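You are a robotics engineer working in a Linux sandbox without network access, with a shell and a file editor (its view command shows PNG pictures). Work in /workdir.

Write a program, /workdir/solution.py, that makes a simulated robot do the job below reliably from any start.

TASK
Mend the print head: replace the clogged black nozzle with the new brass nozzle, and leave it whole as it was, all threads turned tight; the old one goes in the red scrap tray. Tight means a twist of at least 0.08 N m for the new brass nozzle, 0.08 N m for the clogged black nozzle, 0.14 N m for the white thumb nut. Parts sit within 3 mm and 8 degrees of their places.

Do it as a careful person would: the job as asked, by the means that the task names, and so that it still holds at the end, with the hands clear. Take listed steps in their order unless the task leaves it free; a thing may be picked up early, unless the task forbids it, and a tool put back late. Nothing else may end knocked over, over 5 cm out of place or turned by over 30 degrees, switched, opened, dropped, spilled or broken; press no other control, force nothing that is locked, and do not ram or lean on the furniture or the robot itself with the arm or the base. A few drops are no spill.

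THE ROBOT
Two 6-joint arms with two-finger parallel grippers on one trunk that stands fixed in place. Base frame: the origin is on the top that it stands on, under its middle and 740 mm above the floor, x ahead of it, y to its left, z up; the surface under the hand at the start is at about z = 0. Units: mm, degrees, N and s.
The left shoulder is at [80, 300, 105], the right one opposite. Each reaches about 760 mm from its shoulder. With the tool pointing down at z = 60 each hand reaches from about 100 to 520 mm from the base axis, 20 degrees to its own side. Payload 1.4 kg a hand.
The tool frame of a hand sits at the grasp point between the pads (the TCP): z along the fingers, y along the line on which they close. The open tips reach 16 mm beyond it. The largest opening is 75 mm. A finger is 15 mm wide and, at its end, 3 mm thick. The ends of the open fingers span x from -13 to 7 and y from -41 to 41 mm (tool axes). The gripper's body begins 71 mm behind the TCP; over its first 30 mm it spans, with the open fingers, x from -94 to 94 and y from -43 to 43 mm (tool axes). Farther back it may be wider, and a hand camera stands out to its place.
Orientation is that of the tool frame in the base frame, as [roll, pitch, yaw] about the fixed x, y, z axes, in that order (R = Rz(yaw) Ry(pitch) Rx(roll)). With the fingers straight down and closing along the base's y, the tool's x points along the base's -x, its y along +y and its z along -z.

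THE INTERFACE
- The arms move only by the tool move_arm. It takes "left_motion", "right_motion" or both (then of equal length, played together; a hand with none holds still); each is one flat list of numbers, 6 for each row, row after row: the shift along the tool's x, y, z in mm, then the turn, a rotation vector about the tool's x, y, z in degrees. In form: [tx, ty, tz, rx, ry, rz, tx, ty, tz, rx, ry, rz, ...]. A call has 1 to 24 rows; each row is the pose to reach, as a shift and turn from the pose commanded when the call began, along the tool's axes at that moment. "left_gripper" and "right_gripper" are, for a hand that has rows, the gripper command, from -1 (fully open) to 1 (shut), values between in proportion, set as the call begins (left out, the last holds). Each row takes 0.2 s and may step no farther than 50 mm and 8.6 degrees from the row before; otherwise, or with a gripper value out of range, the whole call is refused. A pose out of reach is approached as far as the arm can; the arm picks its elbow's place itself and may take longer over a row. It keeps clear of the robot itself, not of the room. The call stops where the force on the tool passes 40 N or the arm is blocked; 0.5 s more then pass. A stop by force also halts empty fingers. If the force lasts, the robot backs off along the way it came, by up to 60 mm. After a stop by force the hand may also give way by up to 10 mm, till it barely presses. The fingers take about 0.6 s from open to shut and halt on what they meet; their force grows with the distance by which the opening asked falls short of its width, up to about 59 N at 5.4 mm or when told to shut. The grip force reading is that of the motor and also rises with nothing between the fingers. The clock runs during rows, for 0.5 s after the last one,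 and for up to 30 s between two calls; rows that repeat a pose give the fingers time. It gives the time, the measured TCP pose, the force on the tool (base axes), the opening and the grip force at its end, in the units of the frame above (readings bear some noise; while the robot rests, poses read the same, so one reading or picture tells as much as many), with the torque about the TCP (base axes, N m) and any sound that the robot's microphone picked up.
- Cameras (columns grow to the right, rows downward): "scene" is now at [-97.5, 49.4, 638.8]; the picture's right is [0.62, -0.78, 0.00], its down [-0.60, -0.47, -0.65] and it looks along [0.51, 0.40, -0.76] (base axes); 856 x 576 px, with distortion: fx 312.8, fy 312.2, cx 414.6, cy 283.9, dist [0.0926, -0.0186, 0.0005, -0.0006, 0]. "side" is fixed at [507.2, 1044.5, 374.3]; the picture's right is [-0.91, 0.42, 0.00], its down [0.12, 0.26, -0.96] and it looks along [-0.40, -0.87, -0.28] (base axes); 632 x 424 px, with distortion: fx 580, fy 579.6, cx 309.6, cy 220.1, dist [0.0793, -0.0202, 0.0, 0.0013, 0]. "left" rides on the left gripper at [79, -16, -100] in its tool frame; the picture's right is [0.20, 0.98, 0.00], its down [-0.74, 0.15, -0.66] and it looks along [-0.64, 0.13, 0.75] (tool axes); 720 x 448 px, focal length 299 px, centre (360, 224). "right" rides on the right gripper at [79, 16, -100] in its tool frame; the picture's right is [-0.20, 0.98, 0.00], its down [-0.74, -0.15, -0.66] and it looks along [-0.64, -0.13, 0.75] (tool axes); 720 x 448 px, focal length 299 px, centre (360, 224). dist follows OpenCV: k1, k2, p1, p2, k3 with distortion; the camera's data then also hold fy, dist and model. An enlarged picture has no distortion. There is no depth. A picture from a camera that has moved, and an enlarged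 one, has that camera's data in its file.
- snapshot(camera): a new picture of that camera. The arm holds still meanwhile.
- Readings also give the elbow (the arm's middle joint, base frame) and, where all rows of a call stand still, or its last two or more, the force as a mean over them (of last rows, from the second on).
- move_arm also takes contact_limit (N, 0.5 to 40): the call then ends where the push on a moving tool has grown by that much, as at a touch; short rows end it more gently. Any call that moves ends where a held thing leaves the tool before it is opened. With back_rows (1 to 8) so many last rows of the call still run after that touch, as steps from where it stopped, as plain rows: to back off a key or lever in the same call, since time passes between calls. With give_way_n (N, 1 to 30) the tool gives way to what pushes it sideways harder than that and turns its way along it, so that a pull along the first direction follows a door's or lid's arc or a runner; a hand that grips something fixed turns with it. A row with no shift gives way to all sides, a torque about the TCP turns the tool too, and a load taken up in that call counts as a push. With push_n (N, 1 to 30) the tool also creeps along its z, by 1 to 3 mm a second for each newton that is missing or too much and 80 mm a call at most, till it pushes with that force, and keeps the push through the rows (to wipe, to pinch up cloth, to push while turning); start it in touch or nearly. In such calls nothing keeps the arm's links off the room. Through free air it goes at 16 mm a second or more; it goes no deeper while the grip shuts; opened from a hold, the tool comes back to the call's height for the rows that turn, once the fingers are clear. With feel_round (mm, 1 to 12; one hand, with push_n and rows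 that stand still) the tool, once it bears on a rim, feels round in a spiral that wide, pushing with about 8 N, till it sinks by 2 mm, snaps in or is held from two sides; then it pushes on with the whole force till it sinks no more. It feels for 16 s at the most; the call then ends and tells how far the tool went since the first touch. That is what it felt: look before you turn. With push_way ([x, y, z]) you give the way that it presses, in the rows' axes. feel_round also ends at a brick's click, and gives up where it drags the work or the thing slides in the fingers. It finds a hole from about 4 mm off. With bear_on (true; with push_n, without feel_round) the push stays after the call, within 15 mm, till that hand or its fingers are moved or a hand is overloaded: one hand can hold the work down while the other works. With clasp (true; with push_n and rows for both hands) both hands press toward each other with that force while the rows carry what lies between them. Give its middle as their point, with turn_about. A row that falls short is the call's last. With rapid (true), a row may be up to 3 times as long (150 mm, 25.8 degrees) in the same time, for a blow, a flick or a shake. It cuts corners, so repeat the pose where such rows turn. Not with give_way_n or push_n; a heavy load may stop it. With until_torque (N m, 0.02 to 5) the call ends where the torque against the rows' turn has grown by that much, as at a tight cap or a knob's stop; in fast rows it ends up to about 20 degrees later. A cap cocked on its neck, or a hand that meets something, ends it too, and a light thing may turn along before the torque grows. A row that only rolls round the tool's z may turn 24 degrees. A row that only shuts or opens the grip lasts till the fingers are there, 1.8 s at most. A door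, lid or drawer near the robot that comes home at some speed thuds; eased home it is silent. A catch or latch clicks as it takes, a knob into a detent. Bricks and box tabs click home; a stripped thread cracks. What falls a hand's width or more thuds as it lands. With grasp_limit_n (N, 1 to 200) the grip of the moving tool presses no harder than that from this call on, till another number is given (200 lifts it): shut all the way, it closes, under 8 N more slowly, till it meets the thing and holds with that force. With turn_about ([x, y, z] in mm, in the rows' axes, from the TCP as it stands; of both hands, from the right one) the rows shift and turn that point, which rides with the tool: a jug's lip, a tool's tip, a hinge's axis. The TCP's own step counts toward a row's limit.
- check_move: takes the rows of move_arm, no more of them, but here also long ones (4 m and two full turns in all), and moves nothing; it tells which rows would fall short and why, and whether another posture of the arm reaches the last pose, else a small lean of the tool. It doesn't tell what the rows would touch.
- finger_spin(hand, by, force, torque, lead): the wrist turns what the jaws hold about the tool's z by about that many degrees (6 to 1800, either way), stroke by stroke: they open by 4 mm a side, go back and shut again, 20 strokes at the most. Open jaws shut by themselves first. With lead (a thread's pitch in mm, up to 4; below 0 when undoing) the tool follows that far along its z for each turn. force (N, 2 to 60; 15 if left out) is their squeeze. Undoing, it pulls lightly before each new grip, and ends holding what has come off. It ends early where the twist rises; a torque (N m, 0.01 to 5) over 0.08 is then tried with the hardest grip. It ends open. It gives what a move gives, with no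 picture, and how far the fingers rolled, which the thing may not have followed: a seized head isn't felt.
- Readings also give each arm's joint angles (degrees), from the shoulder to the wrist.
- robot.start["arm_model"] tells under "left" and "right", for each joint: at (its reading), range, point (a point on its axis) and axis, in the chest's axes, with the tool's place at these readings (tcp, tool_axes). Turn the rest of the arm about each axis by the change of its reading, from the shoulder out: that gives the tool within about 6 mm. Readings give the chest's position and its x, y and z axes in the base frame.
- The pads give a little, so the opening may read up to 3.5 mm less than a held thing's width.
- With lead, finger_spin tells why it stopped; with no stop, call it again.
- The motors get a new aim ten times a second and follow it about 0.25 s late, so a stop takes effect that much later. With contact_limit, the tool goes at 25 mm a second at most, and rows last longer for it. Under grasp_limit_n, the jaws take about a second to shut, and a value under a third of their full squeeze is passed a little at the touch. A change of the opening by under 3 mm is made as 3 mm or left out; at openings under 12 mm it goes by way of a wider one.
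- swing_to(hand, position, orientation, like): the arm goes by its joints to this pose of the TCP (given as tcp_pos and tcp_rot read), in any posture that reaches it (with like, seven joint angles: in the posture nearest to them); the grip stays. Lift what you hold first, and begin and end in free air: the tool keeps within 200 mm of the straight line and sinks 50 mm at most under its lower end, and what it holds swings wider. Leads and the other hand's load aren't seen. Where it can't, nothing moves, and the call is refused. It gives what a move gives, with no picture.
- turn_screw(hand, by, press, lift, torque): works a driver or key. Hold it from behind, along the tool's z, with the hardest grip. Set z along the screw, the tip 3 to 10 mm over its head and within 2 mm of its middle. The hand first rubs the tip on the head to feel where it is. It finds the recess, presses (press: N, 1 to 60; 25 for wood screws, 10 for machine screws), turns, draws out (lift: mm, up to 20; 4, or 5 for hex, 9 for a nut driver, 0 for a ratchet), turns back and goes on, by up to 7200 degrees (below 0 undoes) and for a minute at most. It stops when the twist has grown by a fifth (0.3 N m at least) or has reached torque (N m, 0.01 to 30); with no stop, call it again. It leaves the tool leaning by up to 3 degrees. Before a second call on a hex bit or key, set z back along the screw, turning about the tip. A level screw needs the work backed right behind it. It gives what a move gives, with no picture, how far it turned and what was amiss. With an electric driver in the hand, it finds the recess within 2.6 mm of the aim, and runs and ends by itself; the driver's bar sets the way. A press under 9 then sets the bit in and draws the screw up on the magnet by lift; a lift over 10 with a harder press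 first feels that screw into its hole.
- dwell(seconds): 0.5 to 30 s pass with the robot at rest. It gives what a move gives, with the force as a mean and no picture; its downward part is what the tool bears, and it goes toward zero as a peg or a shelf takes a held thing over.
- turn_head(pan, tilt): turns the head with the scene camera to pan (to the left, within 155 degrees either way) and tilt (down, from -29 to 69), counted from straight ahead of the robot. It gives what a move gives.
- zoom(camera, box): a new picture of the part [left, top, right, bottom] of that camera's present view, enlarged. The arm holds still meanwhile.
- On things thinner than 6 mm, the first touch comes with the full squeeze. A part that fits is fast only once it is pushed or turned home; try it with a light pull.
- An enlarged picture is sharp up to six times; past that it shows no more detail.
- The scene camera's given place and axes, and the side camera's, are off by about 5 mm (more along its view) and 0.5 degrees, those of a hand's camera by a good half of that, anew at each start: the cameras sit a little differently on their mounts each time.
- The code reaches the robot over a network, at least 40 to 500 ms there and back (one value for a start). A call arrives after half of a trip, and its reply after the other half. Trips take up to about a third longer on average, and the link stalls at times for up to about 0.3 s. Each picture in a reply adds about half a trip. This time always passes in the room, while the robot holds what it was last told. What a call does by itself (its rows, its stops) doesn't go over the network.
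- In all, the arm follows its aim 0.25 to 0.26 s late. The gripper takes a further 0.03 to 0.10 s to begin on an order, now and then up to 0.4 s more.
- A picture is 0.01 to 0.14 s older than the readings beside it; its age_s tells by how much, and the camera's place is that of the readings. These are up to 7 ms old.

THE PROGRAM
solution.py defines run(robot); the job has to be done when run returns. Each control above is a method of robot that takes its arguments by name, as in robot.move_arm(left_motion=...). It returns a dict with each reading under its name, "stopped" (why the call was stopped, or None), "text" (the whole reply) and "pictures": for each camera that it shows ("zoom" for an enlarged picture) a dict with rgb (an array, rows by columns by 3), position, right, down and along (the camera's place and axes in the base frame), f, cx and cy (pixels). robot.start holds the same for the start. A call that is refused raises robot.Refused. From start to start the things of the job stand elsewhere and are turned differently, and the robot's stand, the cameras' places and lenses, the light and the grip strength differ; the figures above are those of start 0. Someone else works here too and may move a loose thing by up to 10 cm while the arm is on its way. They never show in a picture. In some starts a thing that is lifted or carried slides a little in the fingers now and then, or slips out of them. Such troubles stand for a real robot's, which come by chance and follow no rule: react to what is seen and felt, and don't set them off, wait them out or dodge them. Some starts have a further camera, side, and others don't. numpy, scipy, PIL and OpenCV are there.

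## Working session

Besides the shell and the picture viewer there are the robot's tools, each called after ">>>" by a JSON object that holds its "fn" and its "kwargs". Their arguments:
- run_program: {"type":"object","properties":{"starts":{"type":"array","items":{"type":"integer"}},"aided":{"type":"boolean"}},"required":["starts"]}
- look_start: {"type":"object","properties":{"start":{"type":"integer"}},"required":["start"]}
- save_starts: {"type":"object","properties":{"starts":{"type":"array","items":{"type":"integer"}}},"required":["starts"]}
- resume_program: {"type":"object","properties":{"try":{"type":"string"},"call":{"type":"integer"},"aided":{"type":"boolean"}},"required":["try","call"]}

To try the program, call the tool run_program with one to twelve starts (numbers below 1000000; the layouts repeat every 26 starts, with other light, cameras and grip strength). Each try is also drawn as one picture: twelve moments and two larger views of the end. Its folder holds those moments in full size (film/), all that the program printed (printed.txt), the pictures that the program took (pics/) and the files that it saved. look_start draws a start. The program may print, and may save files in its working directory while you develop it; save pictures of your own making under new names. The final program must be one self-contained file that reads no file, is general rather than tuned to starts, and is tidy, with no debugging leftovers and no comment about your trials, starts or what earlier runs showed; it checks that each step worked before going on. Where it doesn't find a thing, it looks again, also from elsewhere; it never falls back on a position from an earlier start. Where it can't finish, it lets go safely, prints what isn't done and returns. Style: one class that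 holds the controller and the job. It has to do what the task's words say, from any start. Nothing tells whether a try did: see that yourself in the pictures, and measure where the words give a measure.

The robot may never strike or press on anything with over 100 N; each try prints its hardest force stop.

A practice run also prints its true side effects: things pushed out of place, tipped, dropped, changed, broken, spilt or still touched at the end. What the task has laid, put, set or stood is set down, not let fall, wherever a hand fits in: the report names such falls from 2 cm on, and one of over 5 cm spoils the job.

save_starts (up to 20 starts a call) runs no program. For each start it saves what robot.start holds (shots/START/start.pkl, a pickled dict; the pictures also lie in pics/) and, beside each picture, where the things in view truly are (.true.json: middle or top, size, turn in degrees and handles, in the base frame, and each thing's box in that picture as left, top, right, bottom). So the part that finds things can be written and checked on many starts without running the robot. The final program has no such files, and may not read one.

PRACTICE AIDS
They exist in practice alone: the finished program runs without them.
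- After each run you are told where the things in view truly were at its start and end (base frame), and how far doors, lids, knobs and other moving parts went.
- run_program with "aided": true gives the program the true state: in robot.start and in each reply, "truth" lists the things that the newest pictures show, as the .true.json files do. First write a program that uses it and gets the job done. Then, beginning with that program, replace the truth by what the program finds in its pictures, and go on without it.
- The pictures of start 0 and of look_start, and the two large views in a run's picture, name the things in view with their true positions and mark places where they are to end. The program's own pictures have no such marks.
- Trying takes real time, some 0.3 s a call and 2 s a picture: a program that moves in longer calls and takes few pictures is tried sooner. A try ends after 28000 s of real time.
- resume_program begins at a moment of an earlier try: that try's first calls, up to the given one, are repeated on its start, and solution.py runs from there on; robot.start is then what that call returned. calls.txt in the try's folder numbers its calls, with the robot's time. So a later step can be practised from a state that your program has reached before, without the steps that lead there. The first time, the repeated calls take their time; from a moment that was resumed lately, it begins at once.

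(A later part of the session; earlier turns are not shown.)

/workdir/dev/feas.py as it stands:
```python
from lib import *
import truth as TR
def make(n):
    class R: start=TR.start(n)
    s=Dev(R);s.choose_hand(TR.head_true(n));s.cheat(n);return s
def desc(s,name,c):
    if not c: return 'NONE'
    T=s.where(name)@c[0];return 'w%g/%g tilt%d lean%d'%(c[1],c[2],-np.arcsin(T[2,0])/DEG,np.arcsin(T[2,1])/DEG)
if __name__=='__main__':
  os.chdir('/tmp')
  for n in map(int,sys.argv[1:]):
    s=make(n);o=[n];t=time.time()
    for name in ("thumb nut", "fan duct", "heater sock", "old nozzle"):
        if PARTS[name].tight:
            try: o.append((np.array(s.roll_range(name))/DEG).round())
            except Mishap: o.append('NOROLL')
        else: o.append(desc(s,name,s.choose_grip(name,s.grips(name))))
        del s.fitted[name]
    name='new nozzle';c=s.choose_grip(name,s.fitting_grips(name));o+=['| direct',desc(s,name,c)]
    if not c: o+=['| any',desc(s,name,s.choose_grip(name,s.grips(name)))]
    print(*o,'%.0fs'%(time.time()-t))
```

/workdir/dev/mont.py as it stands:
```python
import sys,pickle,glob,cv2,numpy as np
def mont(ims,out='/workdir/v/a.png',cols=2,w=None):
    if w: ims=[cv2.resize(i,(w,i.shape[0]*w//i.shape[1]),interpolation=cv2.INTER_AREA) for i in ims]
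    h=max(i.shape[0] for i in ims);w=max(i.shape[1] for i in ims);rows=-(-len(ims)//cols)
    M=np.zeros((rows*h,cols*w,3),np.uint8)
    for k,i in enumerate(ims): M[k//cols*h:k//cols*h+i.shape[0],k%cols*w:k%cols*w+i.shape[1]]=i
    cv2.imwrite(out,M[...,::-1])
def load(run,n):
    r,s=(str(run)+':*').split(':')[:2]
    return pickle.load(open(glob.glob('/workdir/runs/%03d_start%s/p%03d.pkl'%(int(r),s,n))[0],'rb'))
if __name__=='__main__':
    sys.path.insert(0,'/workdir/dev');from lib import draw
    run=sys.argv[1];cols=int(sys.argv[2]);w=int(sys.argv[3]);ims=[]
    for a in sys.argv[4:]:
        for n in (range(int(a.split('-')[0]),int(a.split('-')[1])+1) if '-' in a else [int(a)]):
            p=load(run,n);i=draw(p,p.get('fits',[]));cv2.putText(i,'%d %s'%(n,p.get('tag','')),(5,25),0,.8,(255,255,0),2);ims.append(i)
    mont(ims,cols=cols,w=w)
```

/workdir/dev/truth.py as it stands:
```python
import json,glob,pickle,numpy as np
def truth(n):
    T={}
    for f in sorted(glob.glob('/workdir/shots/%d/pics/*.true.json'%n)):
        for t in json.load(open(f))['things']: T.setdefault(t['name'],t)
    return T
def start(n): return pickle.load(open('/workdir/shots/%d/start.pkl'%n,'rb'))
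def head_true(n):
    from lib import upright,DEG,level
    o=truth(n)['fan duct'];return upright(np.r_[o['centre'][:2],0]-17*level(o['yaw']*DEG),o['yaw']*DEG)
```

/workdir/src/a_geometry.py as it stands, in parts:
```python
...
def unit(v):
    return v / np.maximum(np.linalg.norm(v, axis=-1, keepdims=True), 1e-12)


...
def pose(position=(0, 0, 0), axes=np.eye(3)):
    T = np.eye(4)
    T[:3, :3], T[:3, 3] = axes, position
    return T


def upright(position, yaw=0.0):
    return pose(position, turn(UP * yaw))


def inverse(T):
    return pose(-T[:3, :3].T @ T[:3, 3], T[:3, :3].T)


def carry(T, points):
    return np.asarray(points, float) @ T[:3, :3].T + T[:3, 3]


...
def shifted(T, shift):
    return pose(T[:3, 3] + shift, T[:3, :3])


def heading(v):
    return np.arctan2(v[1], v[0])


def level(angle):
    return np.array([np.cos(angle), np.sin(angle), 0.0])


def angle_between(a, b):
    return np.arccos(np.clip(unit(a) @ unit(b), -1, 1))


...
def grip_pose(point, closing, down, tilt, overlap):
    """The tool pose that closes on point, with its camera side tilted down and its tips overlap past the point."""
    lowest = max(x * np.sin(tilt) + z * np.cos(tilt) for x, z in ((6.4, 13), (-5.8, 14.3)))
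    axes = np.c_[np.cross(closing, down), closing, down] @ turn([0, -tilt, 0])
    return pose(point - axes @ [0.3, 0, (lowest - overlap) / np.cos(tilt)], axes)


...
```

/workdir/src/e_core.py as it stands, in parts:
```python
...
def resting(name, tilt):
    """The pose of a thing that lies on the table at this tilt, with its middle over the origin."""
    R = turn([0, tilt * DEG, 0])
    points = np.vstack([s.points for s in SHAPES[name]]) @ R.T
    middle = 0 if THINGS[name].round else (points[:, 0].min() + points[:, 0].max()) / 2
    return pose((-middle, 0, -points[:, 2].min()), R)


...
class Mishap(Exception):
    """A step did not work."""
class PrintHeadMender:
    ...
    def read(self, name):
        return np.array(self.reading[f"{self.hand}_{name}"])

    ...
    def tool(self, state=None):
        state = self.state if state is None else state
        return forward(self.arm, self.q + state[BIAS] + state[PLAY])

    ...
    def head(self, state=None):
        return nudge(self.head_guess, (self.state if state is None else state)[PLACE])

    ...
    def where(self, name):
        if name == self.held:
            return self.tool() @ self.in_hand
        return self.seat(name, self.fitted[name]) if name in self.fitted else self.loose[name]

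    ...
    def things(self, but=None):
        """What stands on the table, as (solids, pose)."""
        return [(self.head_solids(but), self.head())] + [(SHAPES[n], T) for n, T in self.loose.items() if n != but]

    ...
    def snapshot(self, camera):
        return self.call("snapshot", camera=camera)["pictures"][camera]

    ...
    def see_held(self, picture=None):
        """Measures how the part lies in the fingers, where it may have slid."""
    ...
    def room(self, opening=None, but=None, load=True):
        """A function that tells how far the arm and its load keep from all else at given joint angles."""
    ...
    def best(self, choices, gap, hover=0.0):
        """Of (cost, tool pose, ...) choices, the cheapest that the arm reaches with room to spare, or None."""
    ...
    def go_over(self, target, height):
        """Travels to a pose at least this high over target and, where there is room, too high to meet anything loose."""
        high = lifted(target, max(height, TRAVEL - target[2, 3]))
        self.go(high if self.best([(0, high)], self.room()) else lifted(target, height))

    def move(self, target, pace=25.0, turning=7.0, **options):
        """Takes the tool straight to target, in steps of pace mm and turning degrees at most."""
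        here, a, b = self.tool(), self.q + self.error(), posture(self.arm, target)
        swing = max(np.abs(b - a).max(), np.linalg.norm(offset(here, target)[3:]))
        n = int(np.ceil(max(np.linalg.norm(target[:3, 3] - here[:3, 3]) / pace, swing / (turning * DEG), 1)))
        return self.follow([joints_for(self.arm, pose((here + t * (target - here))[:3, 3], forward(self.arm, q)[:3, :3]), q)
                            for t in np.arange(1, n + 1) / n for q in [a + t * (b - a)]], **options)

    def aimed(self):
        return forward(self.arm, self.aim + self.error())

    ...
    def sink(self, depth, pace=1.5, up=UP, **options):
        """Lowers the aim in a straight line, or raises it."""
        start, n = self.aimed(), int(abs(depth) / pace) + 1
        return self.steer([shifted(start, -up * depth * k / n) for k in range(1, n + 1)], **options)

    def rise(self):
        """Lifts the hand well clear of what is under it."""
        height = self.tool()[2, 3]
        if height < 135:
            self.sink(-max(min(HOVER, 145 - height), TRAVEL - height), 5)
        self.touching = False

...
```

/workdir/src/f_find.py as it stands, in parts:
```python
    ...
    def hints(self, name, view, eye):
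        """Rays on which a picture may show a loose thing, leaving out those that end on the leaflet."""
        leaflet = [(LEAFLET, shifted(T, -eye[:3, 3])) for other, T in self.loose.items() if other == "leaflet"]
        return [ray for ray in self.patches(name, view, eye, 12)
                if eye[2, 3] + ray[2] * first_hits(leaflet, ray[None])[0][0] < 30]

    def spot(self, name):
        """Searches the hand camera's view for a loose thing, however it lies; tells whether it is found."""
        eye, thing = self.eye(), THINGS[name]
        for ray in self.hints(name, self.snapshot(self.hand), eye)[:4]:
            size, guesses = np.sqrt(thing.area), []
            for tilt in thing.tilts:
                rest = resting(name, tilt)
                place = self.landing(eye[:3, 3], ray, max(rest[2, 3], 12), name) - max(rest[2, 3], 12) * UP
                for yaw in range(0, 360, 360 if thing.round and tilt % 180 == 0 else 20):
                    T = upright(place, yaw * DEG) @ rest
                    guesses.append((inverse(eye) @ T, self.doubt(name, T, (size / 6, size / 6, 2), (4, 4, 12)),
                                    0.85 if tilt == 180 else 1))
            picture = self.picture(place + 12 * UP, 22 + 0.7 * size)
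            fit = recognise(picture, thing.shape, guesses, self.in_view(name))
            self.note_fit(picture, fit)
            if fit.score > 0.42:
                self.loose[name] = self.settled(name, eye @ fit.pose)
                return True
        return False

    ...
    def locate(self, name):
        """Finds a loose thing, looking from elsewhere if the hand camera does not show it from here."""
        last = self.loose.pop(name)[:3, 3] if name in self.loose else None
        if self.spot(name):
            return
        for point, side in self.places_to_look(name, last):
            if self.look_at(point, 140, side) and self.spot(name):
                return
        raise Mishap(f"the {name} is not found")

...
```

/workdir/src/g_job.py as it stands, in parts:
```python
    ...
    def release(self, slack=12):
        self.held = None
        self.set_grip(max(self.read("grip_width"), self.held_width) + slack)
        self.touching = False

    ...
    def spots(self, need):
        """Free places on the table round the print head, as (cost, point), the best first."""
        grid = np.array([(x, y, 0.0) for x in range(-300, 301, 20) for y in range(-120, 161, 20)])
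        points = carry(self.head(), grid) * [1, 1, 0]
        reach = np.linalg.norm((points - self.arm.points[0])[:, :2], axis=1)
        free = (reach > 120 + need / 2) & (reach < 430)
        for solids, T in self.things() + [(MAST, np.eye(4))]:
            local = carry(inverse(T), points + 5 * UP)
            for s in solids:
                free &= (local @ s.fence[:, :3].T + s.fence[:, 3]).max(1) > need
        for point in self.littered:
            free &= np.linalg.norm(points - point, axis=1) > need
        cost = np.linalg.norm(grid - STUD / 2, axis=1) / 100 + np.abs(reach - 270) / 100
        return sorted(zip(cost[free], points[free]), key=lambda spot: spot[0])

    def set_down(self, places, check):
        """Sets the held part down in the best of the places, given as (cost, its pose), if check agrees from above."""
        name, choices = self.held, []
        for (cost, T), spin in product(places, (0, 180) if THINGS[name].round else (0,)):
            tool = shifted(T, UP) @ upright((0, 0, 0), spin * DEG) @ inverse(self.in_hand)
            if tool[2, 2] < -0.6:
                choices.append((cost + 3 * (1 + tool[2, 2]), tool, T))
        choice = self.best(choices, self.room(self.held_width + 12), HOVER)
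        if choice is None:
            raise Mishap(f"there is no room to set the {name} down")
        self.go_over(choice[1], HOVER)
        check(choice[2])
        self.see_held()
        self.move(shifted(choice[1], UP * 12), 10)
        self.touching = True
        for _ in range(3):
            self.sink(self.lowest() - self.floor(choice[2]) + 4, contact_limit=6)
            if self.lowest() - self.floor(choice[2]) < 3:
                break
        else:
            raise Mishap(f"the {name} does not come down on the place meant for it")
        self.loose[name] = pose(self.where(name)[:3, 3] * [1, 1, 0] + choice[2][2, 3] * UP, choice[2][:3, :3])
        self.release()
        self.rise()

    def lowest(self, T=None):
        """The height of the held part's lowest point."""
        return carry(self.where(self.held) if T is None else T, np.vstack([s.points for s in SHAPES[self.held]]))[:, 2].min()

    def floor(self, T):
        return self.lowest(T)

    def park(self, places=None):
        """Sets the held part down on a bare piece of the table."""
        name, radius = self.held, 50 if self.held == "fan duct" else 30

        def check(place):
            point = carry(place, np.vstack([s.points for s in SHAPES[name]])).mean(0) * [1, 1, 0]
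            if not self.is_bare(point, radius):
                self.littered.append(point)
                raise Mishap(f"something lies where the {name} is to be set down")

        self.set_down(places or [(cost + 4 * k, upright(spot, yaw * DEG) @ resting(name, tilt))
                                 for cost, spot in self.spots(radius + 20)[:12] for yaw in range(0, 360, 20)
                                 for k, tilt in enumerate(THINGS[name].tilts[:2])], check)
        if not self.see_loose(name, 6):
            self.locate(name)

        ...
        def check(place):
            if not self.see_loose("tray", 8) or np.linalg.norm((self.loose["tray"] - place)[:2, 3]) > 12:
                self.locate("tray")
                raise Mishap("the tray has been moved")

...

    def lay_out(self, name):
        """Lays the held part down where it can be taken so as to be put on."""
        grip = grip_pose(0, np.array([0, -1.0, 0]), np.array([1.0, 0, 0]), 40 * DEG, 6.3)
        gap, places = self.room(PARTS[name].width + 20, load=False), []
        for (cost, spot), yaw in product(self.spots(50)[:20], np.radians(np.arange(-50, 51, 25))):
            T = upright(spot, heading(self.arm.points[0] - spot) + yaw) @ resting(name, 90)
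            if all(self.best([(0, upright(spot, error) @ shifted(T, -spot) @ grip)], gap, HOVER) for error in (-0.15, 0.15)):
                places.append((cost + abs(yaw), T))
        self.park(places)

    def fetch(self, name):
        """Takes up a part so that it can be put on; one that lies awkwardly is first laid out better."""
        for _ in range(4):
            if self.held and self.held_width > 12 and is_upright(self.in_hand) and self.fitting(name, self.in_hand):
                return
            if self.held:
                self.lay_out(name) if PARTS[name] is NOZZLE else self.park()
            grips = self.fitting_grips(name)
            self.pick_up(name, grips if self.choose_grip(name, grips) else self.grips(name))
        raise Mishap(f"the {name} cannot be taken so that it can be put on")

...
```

>>> {"fn": "run_program", "kwargs": {"starts": [9,19]}}

```text
start 9: the program ran to its end; ended at 287 s after 169 calls; force stops 0; side effects: hot nut is still touched; picture: runs/030_start9/film.png
truly, at the start (base frame, mm): fan duct middle [146.0, 175.0, 90.0], turned -135.0 degrees; new brass nozzle middle [82.0, 67.0, 9.0], turned -118.0 degrees; heater sock middle [158.0, 187.0, 80.0], turned -135.0 degrees; white thumb nut middle [128.0, 158.0, 105.0], turned -135.0 degrees; clogged black nozzle middle [158.0, 187.0, 86.0], turned -135.0 degrees; red scrap tray inside top [313.0, 300.0, 4.0], turned -147.0 degrees; red scrap tray middle [313.0, 300.0, 14.0], turned -147.0 degrees; print head leaflet middle [351.0, 41.0, 133.0], turned -139.0 degrees; brass brush middle [52.0, -505.0, 9.0], turned -123.0 degrees; nozzle stand middle [30.0, 96.0, 9.0], turned -130.0 degrees
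truly, at the end (base frame, mm): fan duct middle [146.0, 175.0, 90.0], turned -135.0 degrees; new brass nozzle middle [82.0, 67.0, 9.0], turned -118.0 degrees; heater sock middle [158.0, 187.0, 80.0], turned -135.0 degrees; white thumb nut middle [-81.0, 93.0, 7.0], turned -37.0 degrees; clogged black nozzle middle [158.0, 187.0, 86.0], turned -135.0 degrees; red scrap tray inside top [313.0, 300.0, 4.0], turned -147.0 degrees; nozzle stand middle [30.0, 96.0, 9.0], turned -130.0 degrees; print head leaflet middle [351.0, 41.0, 133.0], turned -139.0 degrees; brass brush middle [52.0, -505.0, 9.0], turned -123.0 degrees; red scrap tray middle [313.0, 300.0, 14.0], turned -147.0 degrees
Try 1: the thumb nut does not come down on the place meant for it.
Try 2: the thumb nut does not come down on the place meant for it.
Try 3: the thumb nut does not come down on the place meant for it.
Try 4: the thumb nut does not come down on the place meant for it.
Try 5: the thumb nut does not come down on the place meant for it.
Try 6: the thumb nut does not come down on the place meant for it.
Try 7: the thumb nut does not come down on the place meant for it.
Try 8: the thumb nut does not come down on the place meant for it.
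y: s.mend();s.checkpoint('done');print('done')
         ~~~~~~^^
  File "ALL", line 1514, in mend
    self.attempt(self.remove, name)
    ~~~~~~~~~~~~^^^^^^^^^^^^^^^^^^^
  File "ALL", line 1500, in attempt
    raise Mishap(f"the {name} is not dealt with")
lib.Mishap: the thumb nut is not dealt with

start 19: the program ran to its end; ended at 418 s after 229 calls; force stops 0; side effects: hot nozzle is still touched; picture: runs/030_start19/film.png
truly, at the start (base frame, mm): fan duct middle [178.0, -208.0, 90.0], turned -45.0 degrees; new brass nozzle middle [252.0, -421.0, 9.0], turned -33.0 degrees; heater sock middle [166.0, -196.0, 80.0], turned -45.0 degrees; white thumb nut middle [196.0, -226.0, 105.0], turned -45.0 degrees; clogged black nozzle middle [166.0, -196.0, 86.0], turned -45.0 degrees; red scrap tray inside top [102.0, 115.0, 4.0], turned -83.0 degrees; nozzle stand middle [303.0, -349.0, 9.0], turned -62.0 degrees; print head leaflet middle [364.0, -135.0, 133.0], turned -46.0 degrees; red scrap tray middle [102.0, 115.0, 14.0], turned -83.0 degrees; mug middle [38.0, 505.0, 48.0], turned 155.0 degrees
truly, at the end (base frame, mm): fan duct middle [41.0, -129.0, 5.0], turned 18.0 degrees; new brass nozzle middle [252.0, -423.0, 128.0], turned -159.0 degrees; heater sock middle [215.0, -347.0, 14.0], turned 154.0 degrees; white thumb nut middle [109.0, -87.0, 7.0], turned -92.0 degrees; clogged black nozzle middle [109.0, 114.0, 13.0], turned 4.0 degrees; red scrap tray inside top [102.0, 121.0, 4.0], turned -83.0 degrees; nozzle stand middle [303.0, -349.0, 9.0], turned -62.0 degrees; red scrap tray middle [102.0, 121.0, 14.0], turned -83.0 degrees; print head leaflet middle [364.0, -135.0, 133.0], turned -46.0 degrees; mug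 middle [38.0, 505.0, 48.0], turned 155.0 degrees
Try 1: there is no room to set the new nozzle down.
Try 2: there is no room to set the new nozzle down.
Try 3: there is no room to set the new nozzle down.
Try 4: there is no room to set the new nozzle down.
Try 5: there is no room to set the new nozzle down.
Try 6: there is no room to set the new nozzle down.
Try 7: there is no room to set the new nozzle down.
Try 8: there is no room to set the new nozzle down.
s.mend();s.checkpoint('done');print('done')
         ~~~~~~^^
  File "ALL", line 1516, in mend
    self.attempt(self.install, name)
    ~~~~~~~~~~~~^^^^^^^^^^^^^^^^^^^^
  File "ALL", line 1500, in attempt
    raise Mishap(f"the {name} is not dealt with")
lib.Mishap: the new nozzle is not dealt with
```

```bash
cd /workdir; dev/sm 030 | cut -c1-200 | uniq | head -30; dev/lg 030_start9 | awk '/>> park/,0' | head -30 | cut -c1-200;  dev/lg 030_start19 | awk '/>> scrap/,0' | grep -v "7r ->" | head -44 | cut -c1-200
```

```text
030_start9 . . . L L L . . . . | rem:thun x9 
   !!#113 'the thumb nut does not come down on the place meant for it'
   | rem:thun 
   !!#121 'the thumb nut does not come down on the place meant for it'
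   | rem:thun 
   !!#129 'the thumb nut does not come down on the place meant for it'
   | rem:thun 
   !!#137 'the thumb nut does not come down on the place meant for it'
   | rem:thun 
   !!#145 'the thumb nut does not come down on the place meant for it'
   | rem:thun 
   !!#153 'the thumb nut does not come down on the place meant for it'
   | rem:thun 
   !!#161 'the thumb nut does not come down on the place meant for it'
   | rem:thun 
   !!#169 'the thumb nut does not come down on the place meant for it'
  
   min fingers 0.66@1 head 0.68@4 fitted 0.74@25 held 0.49@36 FAILED
030_start19 . . . L L L . | rem:thun x9 | rem:fand | rem:heas <pop> | rem:oldn x6 L . | ins:newn LAY 
   !!#225 'there is no room to set the new nozzle down'
   | ins:newn LAY 
   !!#227 'there is no room to set the new nozzle down'
   | ins:newn LAY 
   !!#228 'there is no room to set the new nozzle down'
   | ins:newn LAY 
   !!#229 'there is no room to set the new nozzle down'
   | ins:newn LAY 
   !!#229 'there is no room to set the new nozzle down'
   | ins:newn LAY 
   !!#229 'there is no room to set the new nozzle down'
>> park
CHECKPOINT park_104 call 104
>> set_down
#105 186s/188 24r -> p [167.2 -28.8 218.9] z [23.2 22.2] j6 13 F [1.4 2.1 -3.2] Tz 0.05 w 20.7 50.6
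#106 191s/194 24r -> p [290.1 -163.4 255.5] z [39 -2.4] j6 -60 F [0.3 -1.6 2 ] Tz 0.14 w 20.7 49.9
#107 195s/198 17r -> p [237.3 -104 63.5] z [1.4 -2.7] j6 -74 F [2.6 4.8 -2 ] Tz 0.06 w 20.7 50.1
 pic 37 bare n 645 top [0.05 0.05]
 pic 38 see_held score 0.64 n 582 moved [0.3 -0.3 -0.8 0.1 -2.9 0 ] rel [195.7 -105.2 -52.8 0 0.3]
#110 198s/202 4r -> p [235.6 -103.9 30.4] z [1.2 -2.8] j6 -74 F [-0.3 0.5 2 ] Tz -0.03 w 20.7 49.9
#111 200s/204 12r {'contact_limit': 6} -> p [237.6 -102.4 21.1] z [1.1 -2.8] j6 -74 F [-2.1 -0.4 1.9] Tz -0.02 w 20.7 49.9 stopped in row 9 (left hand): the force on the tool changed by as much as was
#112 202s/206 5r {'contact_limit': 6} -> p [237.8 -102.8 21.1] z [1 -2.8] j6 -74 F [3.8 3.9 0.7] Tz -0.04 w 20.7 50.1 stopped in row 4 (left hand): the force on the tool changed by as much as was aske
#113 203s/207 5r {'contact_limit': 6} -> p [237.8 -102.9 21.1] z [1.1 -2.7] j6 -74 F [2.8 5.4 0 ] Tz -0.05 w 20.7 49.9 stopped in row 3 (left hand): the force on the tool changed by as much as was ask
!! remove Mishap('the thumb nut does not come down on the place meant for it')
>> recover thumb nut
#114 205s/209 9r -> p [239.4 -101.8 60.2] z [1.7 -2.8] j6 -74 F [-0.2 0.4 -2.8] Tz -0.02 w 20.7 50.2
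>> remove thumb nut
CHECKPOINT remove_114 call 114
>> park
CHECKPOINT park_114 call 114
>> set_down
#115 207s/212 3r -> p [239.5 -98.3 62 ] z [1.7 -2.6] j6 -73 F [1.8 3.7 -1.8] Tz -0.04 w 20.7 50.2
 pic 39 bare n 594 top [0.05 0.04]
 pic 40 see_held score 0.62 n 582 moved [0.4 -0.3 -0.7 -0.1 -2.9 0 ] rel [197.8 -98.9 -54.2 -0.2 -0.1]
#118 210s/217 4r -> p [237.5 -99.8 30.2] z [1 -2.7] j6 -73 F [2.1 -0.3 2.5] Tz -0.03 w 20.7 50.1
#119 212s/220 11r {'contact_limit': 6} -> p [238.8 -100 21.1] z [1.1 -2.5] j6 -73 F [0 -0.2 2.5] Tz -0.01 w 20.7 49.7 stopped in row 10 (left hand): the force on the tool changed by as much as was ask
#120 213s/221 5r {'contact_limit': 6} -> p [238.8 -99.8 21.1] z [1.1 -2.4] j6 -73 F [-0.1 0.5 2.1] Tz -0.03 w 20.7 50.0 stopped in row 4 (left hand): the force on the tool changed by as much as was as
#121 215s/222 5r {'contact_limit': 6} -> p [238.7 -99.5 21.1] z [1.1 -2.4] j6 -73 F [-0.5 0.4 2 ] Tz 0.03 w 20.7 50.3 stopped in row 4 (left hand): the force on the tool changed by as much as was aske
!! remove Mishap('the thumb nut does not come down on the place meant for it')
>> recover thumb nut
#122 217s/225 9r -> p [242 -98.7 59.7] z [1.6 -2.3] j6 -73 F [-0.8 -0.2 -3.3] Tz -0.01 w 20.7 50.0
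>> scrap
CHECKPOINT scrap_199 call 199
>> set_down
#200 365s/347 21r -> p [-255 173.4 61.6] z [-28.6 24.6] j6 9 F [-0.2 -6.5 -1.4] Tz -0.01 w 16.4 50.3
 pic 83 see_loose score 0.74 n 700 surprise [4.7 -1.3 4.3 -1.1 -1.4 1.2]
 pic 84 see_held score 0.64 n 743 moved [0 0.3 -0.4 -0.7 -1.6 0 ] rel [-260.5 175.7 -36.6 12.6 37.3]
#203 367s/351 2r -> p [-256.7 171.7 40.4] z [-28.8 24.5] j6 9 F [1 -0.6 3.7] Tz -0.03 w 16.4 50.3
#204 370s/354 12r {'contact_limit': 6} -> p [-261.4 177.9 26.8] z [-29.8 25.8] j6 9 F [-0.2 -1.8 7 ] Tz -0.05 w 16.4 50.2
#205 372s/355 1r {'gripper': 0.24} -> p [-261.5 178.3 27.7] z [-29.8 25.8] j6 9 F [0.1 0.8 2.6] Tz -0.01 w 28.3 0.0
>> locate old nozzle
>> spot old nozzle
 pic 85 spot score 0.23 n 900 at [-322.7 177.9 12.6]
 pic 86 spot score 0.24 n 727 at [-289.2 229.1 12 ]
 pic 87 spot score 0.25 n 382 at [-335.9 57.2 9.3]
>> look_at 140.0
#211 384s/369 13r -> p [-186.2 119 138.5] z [-10.8 6.8] j6 21 F [-0.4 0 -1.4] Tz -0.02 w 28.3 0.0
>> spot old nozzle
 pic 88 spot score 0.46 n 1160 at [-262.8 180.2 13.1]
>> install new nozzle
CHECKPOINT install_213 call 213
>> fetch new nozzle
>> pick_up new nozzle
#214 388s/375 1r {'gripper': 0.15} -> p [-184.8 117.8 138.7] z [-10.5 6.5] j6 22 F [-1.2 -2.7 -2.2] Tz 0.0 w 32.4 0.1
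#215 394s/378 24r -> p [208.9 -45.8 78.7] z [0.6 1.5] j6 -1 F [0.8 -0.1 2.1] Tz 0.02 w 32.4 0.1
#216 395s/379 5r -> p [218.5 -102.9 60.9] z [-0.4 0.2] j6 -1 F [-2.1 1.8 0.6] Tz 0.05 w 32.4 0.0
 pic 89 see_loose score 0.50 n 1202 surprise [1.2 -4.8 -4.2 0.2 0.2 -0.1]
 pic 90 see_loose score 0.50 n 1198 surprise [0.4 -0.2 -0.5 0.1 -0.3 0 ]
 pic 91 see_loose score 0.50 n 1197 surprise [0.4 -0.2 -0.1 0.1 -0.1 0 ]
#222 404s/388 11r {'contact_limit': 12} -> p [219.2 -103.5 16.7] z [0 -0.2] j6 0 F [0.2 0.4 3.1] Tz -0.06 w 32.4 0.1
 pic 92 see_loose score 0.51 n 1184 surprise [0.8 0.8 -0.9 -0.1 0.2 0 ]
#224 407s/390 1r {'grasp_limit_n': 30.0, 'gripper': 1.0} -> p [219.6 -103.7 16.3] z [0.2 -0.2] j6 0 F [1.3 0.6 2.8] Tz -0.01 w 17.2 28.9
#225 409s/393 10r -> p [221.6 -103.9 60.2] z [0.5 -0.1] j6 0 F [1.3 0.3 -3.1] Tz -0.06 w 17.2 28.5
 pic 93 see_held score 0.53 n 971 moved [1.5 -0.2 2.5 -0.7 -2.3 0 ] rel [221.5 -103.7 -33 -9.8 86.9]
>> lay_out new nozzle
>> park
CHECKPOINT park_226 call 226
>> set_down
!! install Mishap('there is no room to set the new nozzle down')
>> recover new nozzle
#227 413s/398 6r -> p [221.2 -105 84.3] z [0.3 -0.2] j6 0 F [-0.1 0.8 -3.5] Tz -0.05 w 17.2 28.6
>> install new nozzle
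CHECKPOINT install_227 call 227
>> fetch new nozzle
>> lay_out new nozzle
```

```bash
cd /workdir; python3 dev/mont.py 30:19 4 460 83 85 86 88; cd dev; cat > map.py <<'EOF'
from feas import *
from mont import mont
os.chdir('/tmp');ims=[]
for n in (9,7,19,4,20,24):
    s=make(n);s.fitted={};im=np.full((400,600,3),235,np.uint8);f=lambda p:tuple(int(v) for v in (300+.7*carry(inverse(s.head()),p)[0],230-.7*carry(inverse(s.head()),p)[1]))
    for S,T in s.things()+[(MAST[:2],np.eye(4))]:
        for q in S: cv2.fillPoly(im,[cv2.convexHull(np.array([f(p) for p in carry(T,q.points)]))],[float(v) for v in np.exp(q.tone)-10])
    cv2.circle(im,f(s.arm.points[0]),30,(0,0,0),2);del s.loose['new nozzle']
    grip=grip_pose(0,np.array([0,-1.,0]),np.array([1.,0,0]),40*DEG,6.3);gap=s.room(36,load=False)
    for k,(c,p) in enumerate(s.spots(30)):
        cv2.circle(im,f(p),2,(0,0,255),-1)
        for yaw in np.radians(range(0,360,30)):
            if s.best([(0,upright(p,yaw)@resting('new nozzle',90)@grip)],gap,HOVER): cv2.line(im,f(p),f(p+9*level(yaw)),(255,0,0),1)
    cv2.putText(im,str(n),(5,25),0,.8,(0,0,0),2);ims.append(im)
mont(ims,out='/workdir/v/b.png',cols=3)
EOF
time python3 map.py
```

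```text
real	0m26.585s
user	0m22.926s
sys	0m3.730s
```

View /workdir/v/a.png

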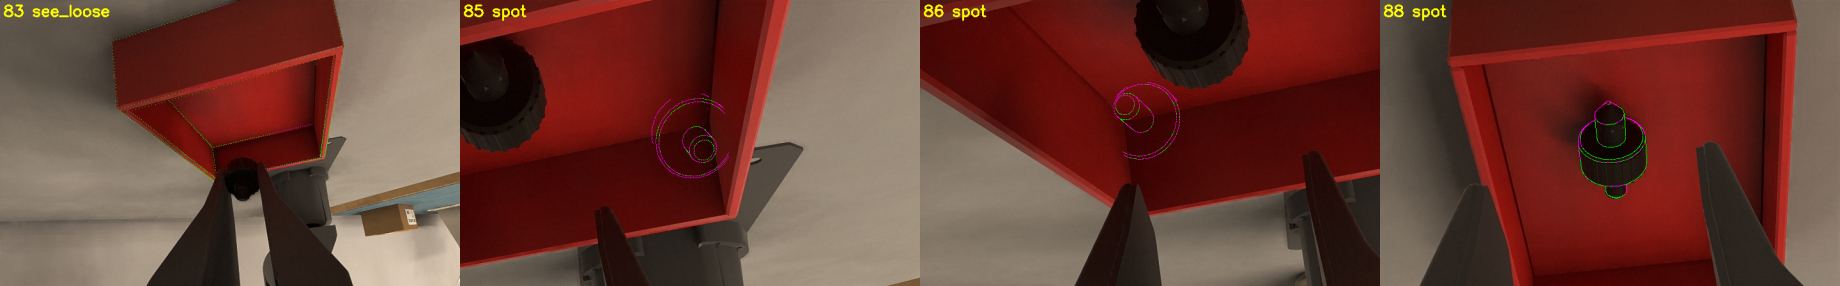

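View /workdir/v/b.png

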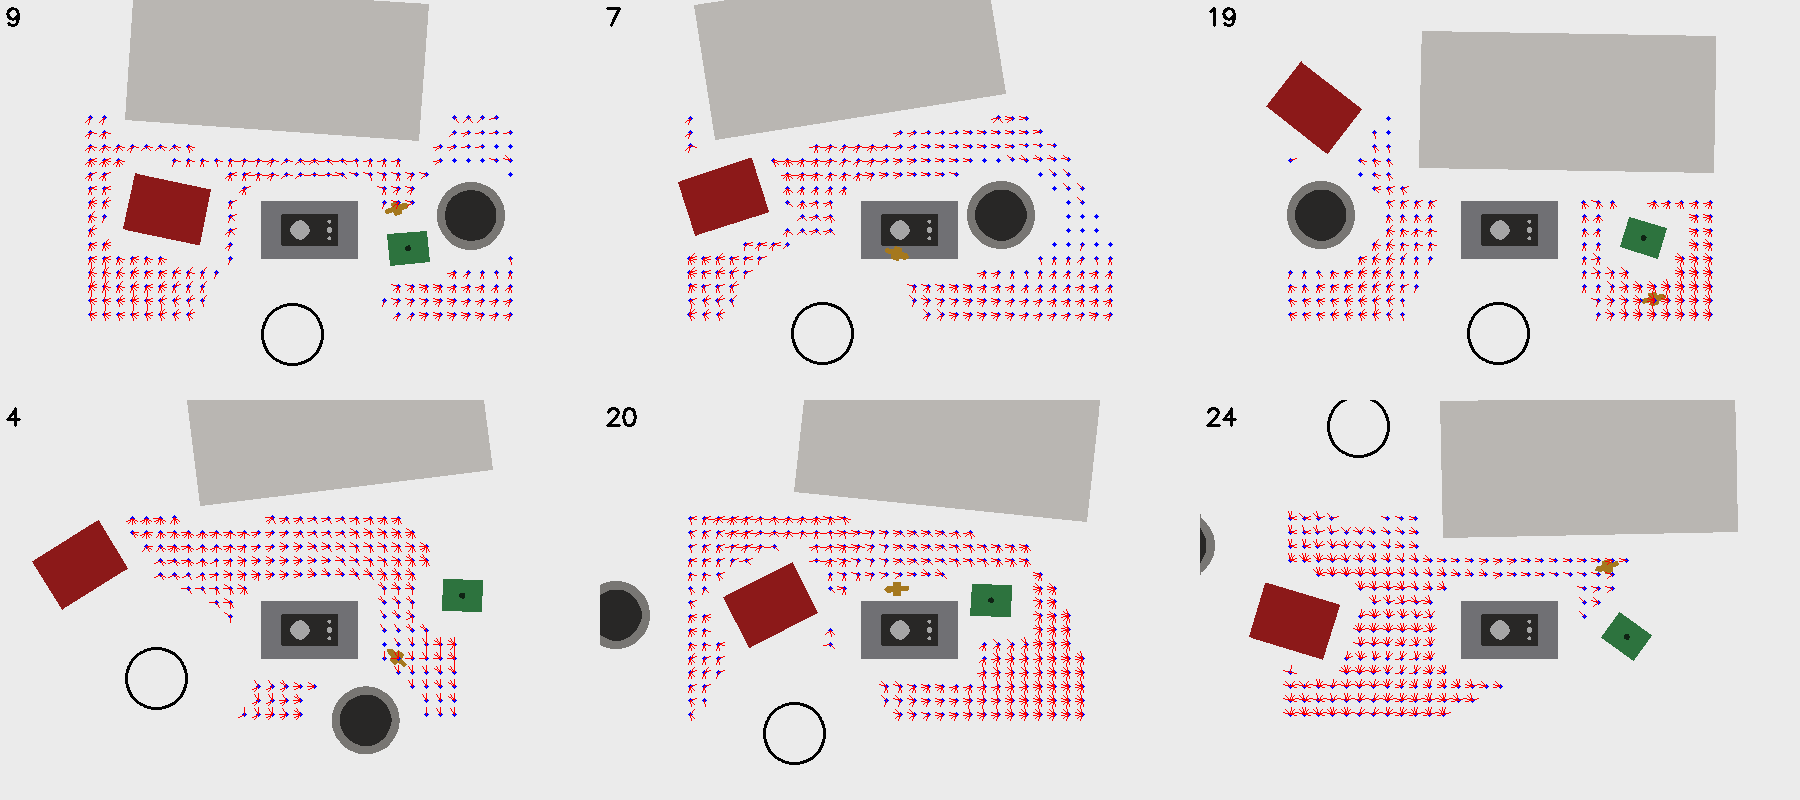

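```bash
cd /workdir; python3 - <<'EOF'
p='src/g_job.py';s=open(p).read()
a=s.index('    def lay_out(');b=s.index('    def fetch(')
s=s[:a]+'''    def lay_out(self, name):
        """Lays the held part down where it can be taken so as to be put on, even if it rolls a little."""
        grip = resting(name, 90) @ grip_pose(0, np.array([0, -1.0, 0]), np.array([1.0, 0, 0]), 40 * DEG, 6.3)
        gap, places = self.room(PARTS[name].width + 20, load=False), []
        for (cost, spot), yaw in product(self.spots(40)[:60], np.arange(-90, 91, 30) * DEG):
            way = heading(spot - self.arm.points[0]) + yaw
            if all(self.best([(0, upright(spot, way + error) @ grip)], gap, HOVER) for error in (-0.15, 0.15)):
                places.append((cost + abs(yaw) / 2, upright(spot, way) @ resting(name, 90)))
        self.park(places)

'''+s[b:]
a=s.index('        self.go_over(choice[1], HOVER)');b=s.index('    def park(')
s=s[:a]+'''        self.go_over(choice[1], HOVER)
        check(choice[2])
        self.see_held()
        self.move(shifted(choice[1], UP * 12), 10)
        if abs(self.touch_down(self.lowest(choice[2]))) > 9:
            raise Mishap(f"the {name} does not come down on the place meant for it")
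        self.loose[name] = pose(self.where(name)[:3, 3] * [1, 1, 0] + choice[2][2, 3] * UP, choice[2][:3, :3])
        self.release()
        self.rise()

    def lowest(self, T):
        """The height of the held part's lowest point, were it at the pose T."""
        return carry(T, np.vstack([s.points for s in SHAPES[self.held]]))[:, 2].min()

    def touch_down(self, floor):
        """Lowers the held part until it goes no further; gives how far over the expected floor that is."""
        self.touching, height = True, self.lowest(self.where(self.held)) - floor
        for depth in (height, *[2.5] * 6):
            self.sink(depth, contact_limit=10)
            before, height = height, self.lowest(self.where(self.held)) - floor
            if before - height < 1:
                break
        self.sink(min((self.aimed() - self.tool())[2, 3] + 1, 0))
        return height

'''+s[b:]
s=s.replace('''        cost = np.linalg.norm(grid - STUD / 2, axis=1) / 100 + np.abs(reach - 270) / 100
''','''        by_mast = np.linalg.norm(points, axis=1) < 170
        cost = np.linalg.norm(grid - STUD / 2, axis=1) / 100 + np.abs(reach - 270) / 100 + 2 * by_mast
''')
s=s.replace("self.spots(radius + 20)[:12]","self.spots(radius + 15)[:25]")
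open(p,'w').write(s)

p='src/f_find.py';s=open(p).read()
s=s.replace('''    def spot(self, name):
        """Searches the hand camera's view for a loose thing, however it lies; tells whether it is found."""
        eye, thing = self.eye(), THINGS[name]
        for ray in self.hints(name, self.snapshot(self.hand), eye)[:4]:
''','''    def spot(self, name, last):
        """Searches the hand camera's view for a loose thing, however it lies; tells whether it is found."""
        eye, thing = self.eye(), THINGS[name]
        rays = self.hints(name, self.snapshot(self.hand), eye)[:4]
        if last is not None and angle_between(last - eye[:3, 3], eye[:3, 2]) < 35 * DEG:
            rays.insert(1, unit(last * [1, 1, 0] + 12 * UP - eye[:3, 3]))
        for ray in rays:
''').replace("if self.spot(name):","if self.spot(name, last):").replace("and self.spot(name):","and self.spot(name, last):").replace("fit.score > 0.42","fit.score > 0.39")
open(p,'w').write(s)
EOF
```

```text
(no output)
```

>>> {"fn": "run_program", "kwargs": {"starts": [9,19]}}

```text
start 9: the program ran to its end; ended at 564 s after 367 calls; force stops 0; side effects: none; picture: runs/031_start9/film.png
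truly, at the start (base frame, mm): fan duct middle [146.0, 175.0, 90.0], turned -135.0 degrees; new brass nozzle middle [82.0, 67.0, 9.0], turned -118.0 degrees; heater sock middle [158.0, 187.0, 80.0], turned -135.0 degrees; white thumb nut middle [128.0, 158.0, 105.0], turned -135.0 degrees; clogged black nozzle middle [158.0, 187.0, 86.0], turned -135.0 degrees; red scrap tray inside top [313.0, 300.0, 4.0], turned -147.0 degrees; red scrap tray middle [313.0, 300.0, 14.0], turned -147.0 degrees; print head leaflet middle [351.0, 41.0, 133.0], turned -139.0 degrees; brass brush middle [52.0, -505.0, 9.0], turned -123.0 degrees; nozzle stand middle [30.0, 96.0, 9.0], turned -130.0 degrees
truly, at the end (base frame, mm): fan duct middle [278.0, 411.0, 5.0], turned 20.0 degrees; new brass nozzle middle [82.0, 67.0, 9.0], turned -118.0 degrees; heater sock middle [202.0, 283.0, 14.0], turned -121.0 degrees; white thumb nut middle [273.0, 182.0, 7.0], turned -176.0 degrees; clogged black nozzle middle [306.0, 306.0, 13.0], turned -148.0 degrees; red scrap tray inside top [314.0, 298.0, 4.0], turned -147.0 degrees; nozzle stand middle [30.0, 96.0, 9.0], turned -130.0 degrees; print head leaflet middle [351.0, 41.0, 133.0], turned -139.0 degrees; red scrap tray middle [314.0, 298.0, 14.0], turned -147.0 degrees; brass brush middle [52.0, -505.0, 9.0], turned -123.0 degrees
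Try 1: the fingers do not get round the new nozzle.
Try 2: the fingers do not get round the new nozzle.
Try 3: the fingers do not get round the new nozzle.
Try 4: the fingers do not get round the new nozzle.
Try 5: the fingers do not get round the new nozzle.
Try 6: the fingers do not get round the new nozzle.
Try 7: the fingers do not get round the new nozzle.
Try 8: the fingers do not get round the new nozzle.
s.mend();s.checkpoint('done');print('done')
         ~~~~~~^^
  File "ALL", line 1523, in mend
    self.attempt(self.install, name)
    ~~~~~~~~~~~~^^^^^^^^^^^^^^^^^^^^
  File "ALL", line 1507, in attempt
    raise Mishap(f"the {name} is not dealt with")
lib.Mishap: the new nozzle is not dealt with

start 19: the program ran to its end; ended at 1073 s after 683 calls; force stops 0; side effects: hot nozzle is still touched; picture: runs/031_start19/film.png
truly, at the start (base frame, mm): fan duct middle [178.0, -208.0, 90.0], turned -45.0 degrees; new brass nozzle middle [252.0, -421.0, 9.0], turned -33.0 degrees; heater sock middle [166.0, -196.0, 80.0], turned -45.0 degrees; white thumb nut middle [196.0, -226.0, 105.0], turned -45.0 degrees; clogged black nozzle middle [166.0, -196.0, 86.0], turned -45.0 degrees; red scrap tray inside top [102.0, 115.0, 4.0], turned -83.0 degrees; nozzle stand middle [303.0, -349.0, 9.0], turned -62.0 degrees; print head leaflet middle [364.0, -135.0, 133.0], turned -46.0 degrees; red scrap tray middle [102.0, 115.0, 14.0], turned -83.0 degrees; mug middle [38.0, 505.0, 48.0], turned 155.0 degrees
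truly, at the end (base frame, mm): fan duct middle [325.0, -461.0, 5.0], turned -41.0 degrees; new brass nozzle middle [164.0, -194.0, 100.0], turned 149.0 degrees; heater sock middle [227.0, -363.0, 14.0], turned -165.0 degrees; white thumb nut middle [296.0, -265.0, 7.0], turned 110.0 degrees; clogged black nozzle middle [110.0, 111.0, 13.0], turned 6.0 degrees; red scrap tray inside top [102.0, 118.0, 4.0], turned -83.0 degrees; print head leaflet middle [364.0, -135.0, 133.0], turned -46.0 degrees; nozzle stand middle [303.0, -349.0, 9.0], turned -62.0 degrees; red scrap tray middle [102.0, 118.0, 14.0], turned -83.0 degrees; mug middle [38.0, 505.0, 48.0], turned 155.0 degrees
Try 1: the new nozzle does not go on.
Try 2: the new nozzle does not go on.
Try 3: the new nozzle does not go on.
Try 4: the new nozzle does not go on.
Try 5: the new nozzle does not go on.
Try 6: the new nozzle does not go on.
Try 7: the new nozzle does not go on.
Try 8: the new nozzle does not go on.
s.mend();s.checkpoint('done');print('done')
         ~~~~~~^^
  File "ALL", line 1523, in mend
    self.attempt(self.install, name)
    ~~~~~~~~~~~~^^^^^^^^^^^^^^^^^^^^
  File "ALL", line 1507, in attempt
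    raise Mishap(f"the {name} is not dealt with")
lib.Mishap: the new nozzle is not dealt with
```

```bash
cd /workdir; wc -l src/*.py dev/*.py; ls runs | tail -8
```

```text
    98 src/a_geometry.py
   101 src/b_solids.py
   236 src/c_vision.py
    87 src/d_arm.py
   423 src/e_core.py
   158 src/f_find.py
   421 src/g_job.py
    29 dev/dim2.py
    34 dev/dimfit.py
    21 dev/feas.py
    16 dev/feas2.py
    55 dev/h.py
    39 dev/kin.py
    95 dev/lib.py
    15 dev/map.py
    16 dev/model.py
    17 dev/mont.py
    14 dev/plot.py
    15 dev/t1.py
    15 dev/t10.py
    24 dev/t11.py
    10 dev/t12.py
    11 dev/t2.py
    10 dev/t3.py
    15 dev/t4.py
    34 dev/t5.py
    11 dev/t6.py
    21 dev/t7.py
    10 dev/t8.py
     6 dev/t9.py
    42 dev/tri.py
    10 dev/truth.py
   153 dev/vis.py
  2262 total
028_start2
028_start7
029_start12
029_start18
030_start19
030_start9
031_start19
031_start9
```

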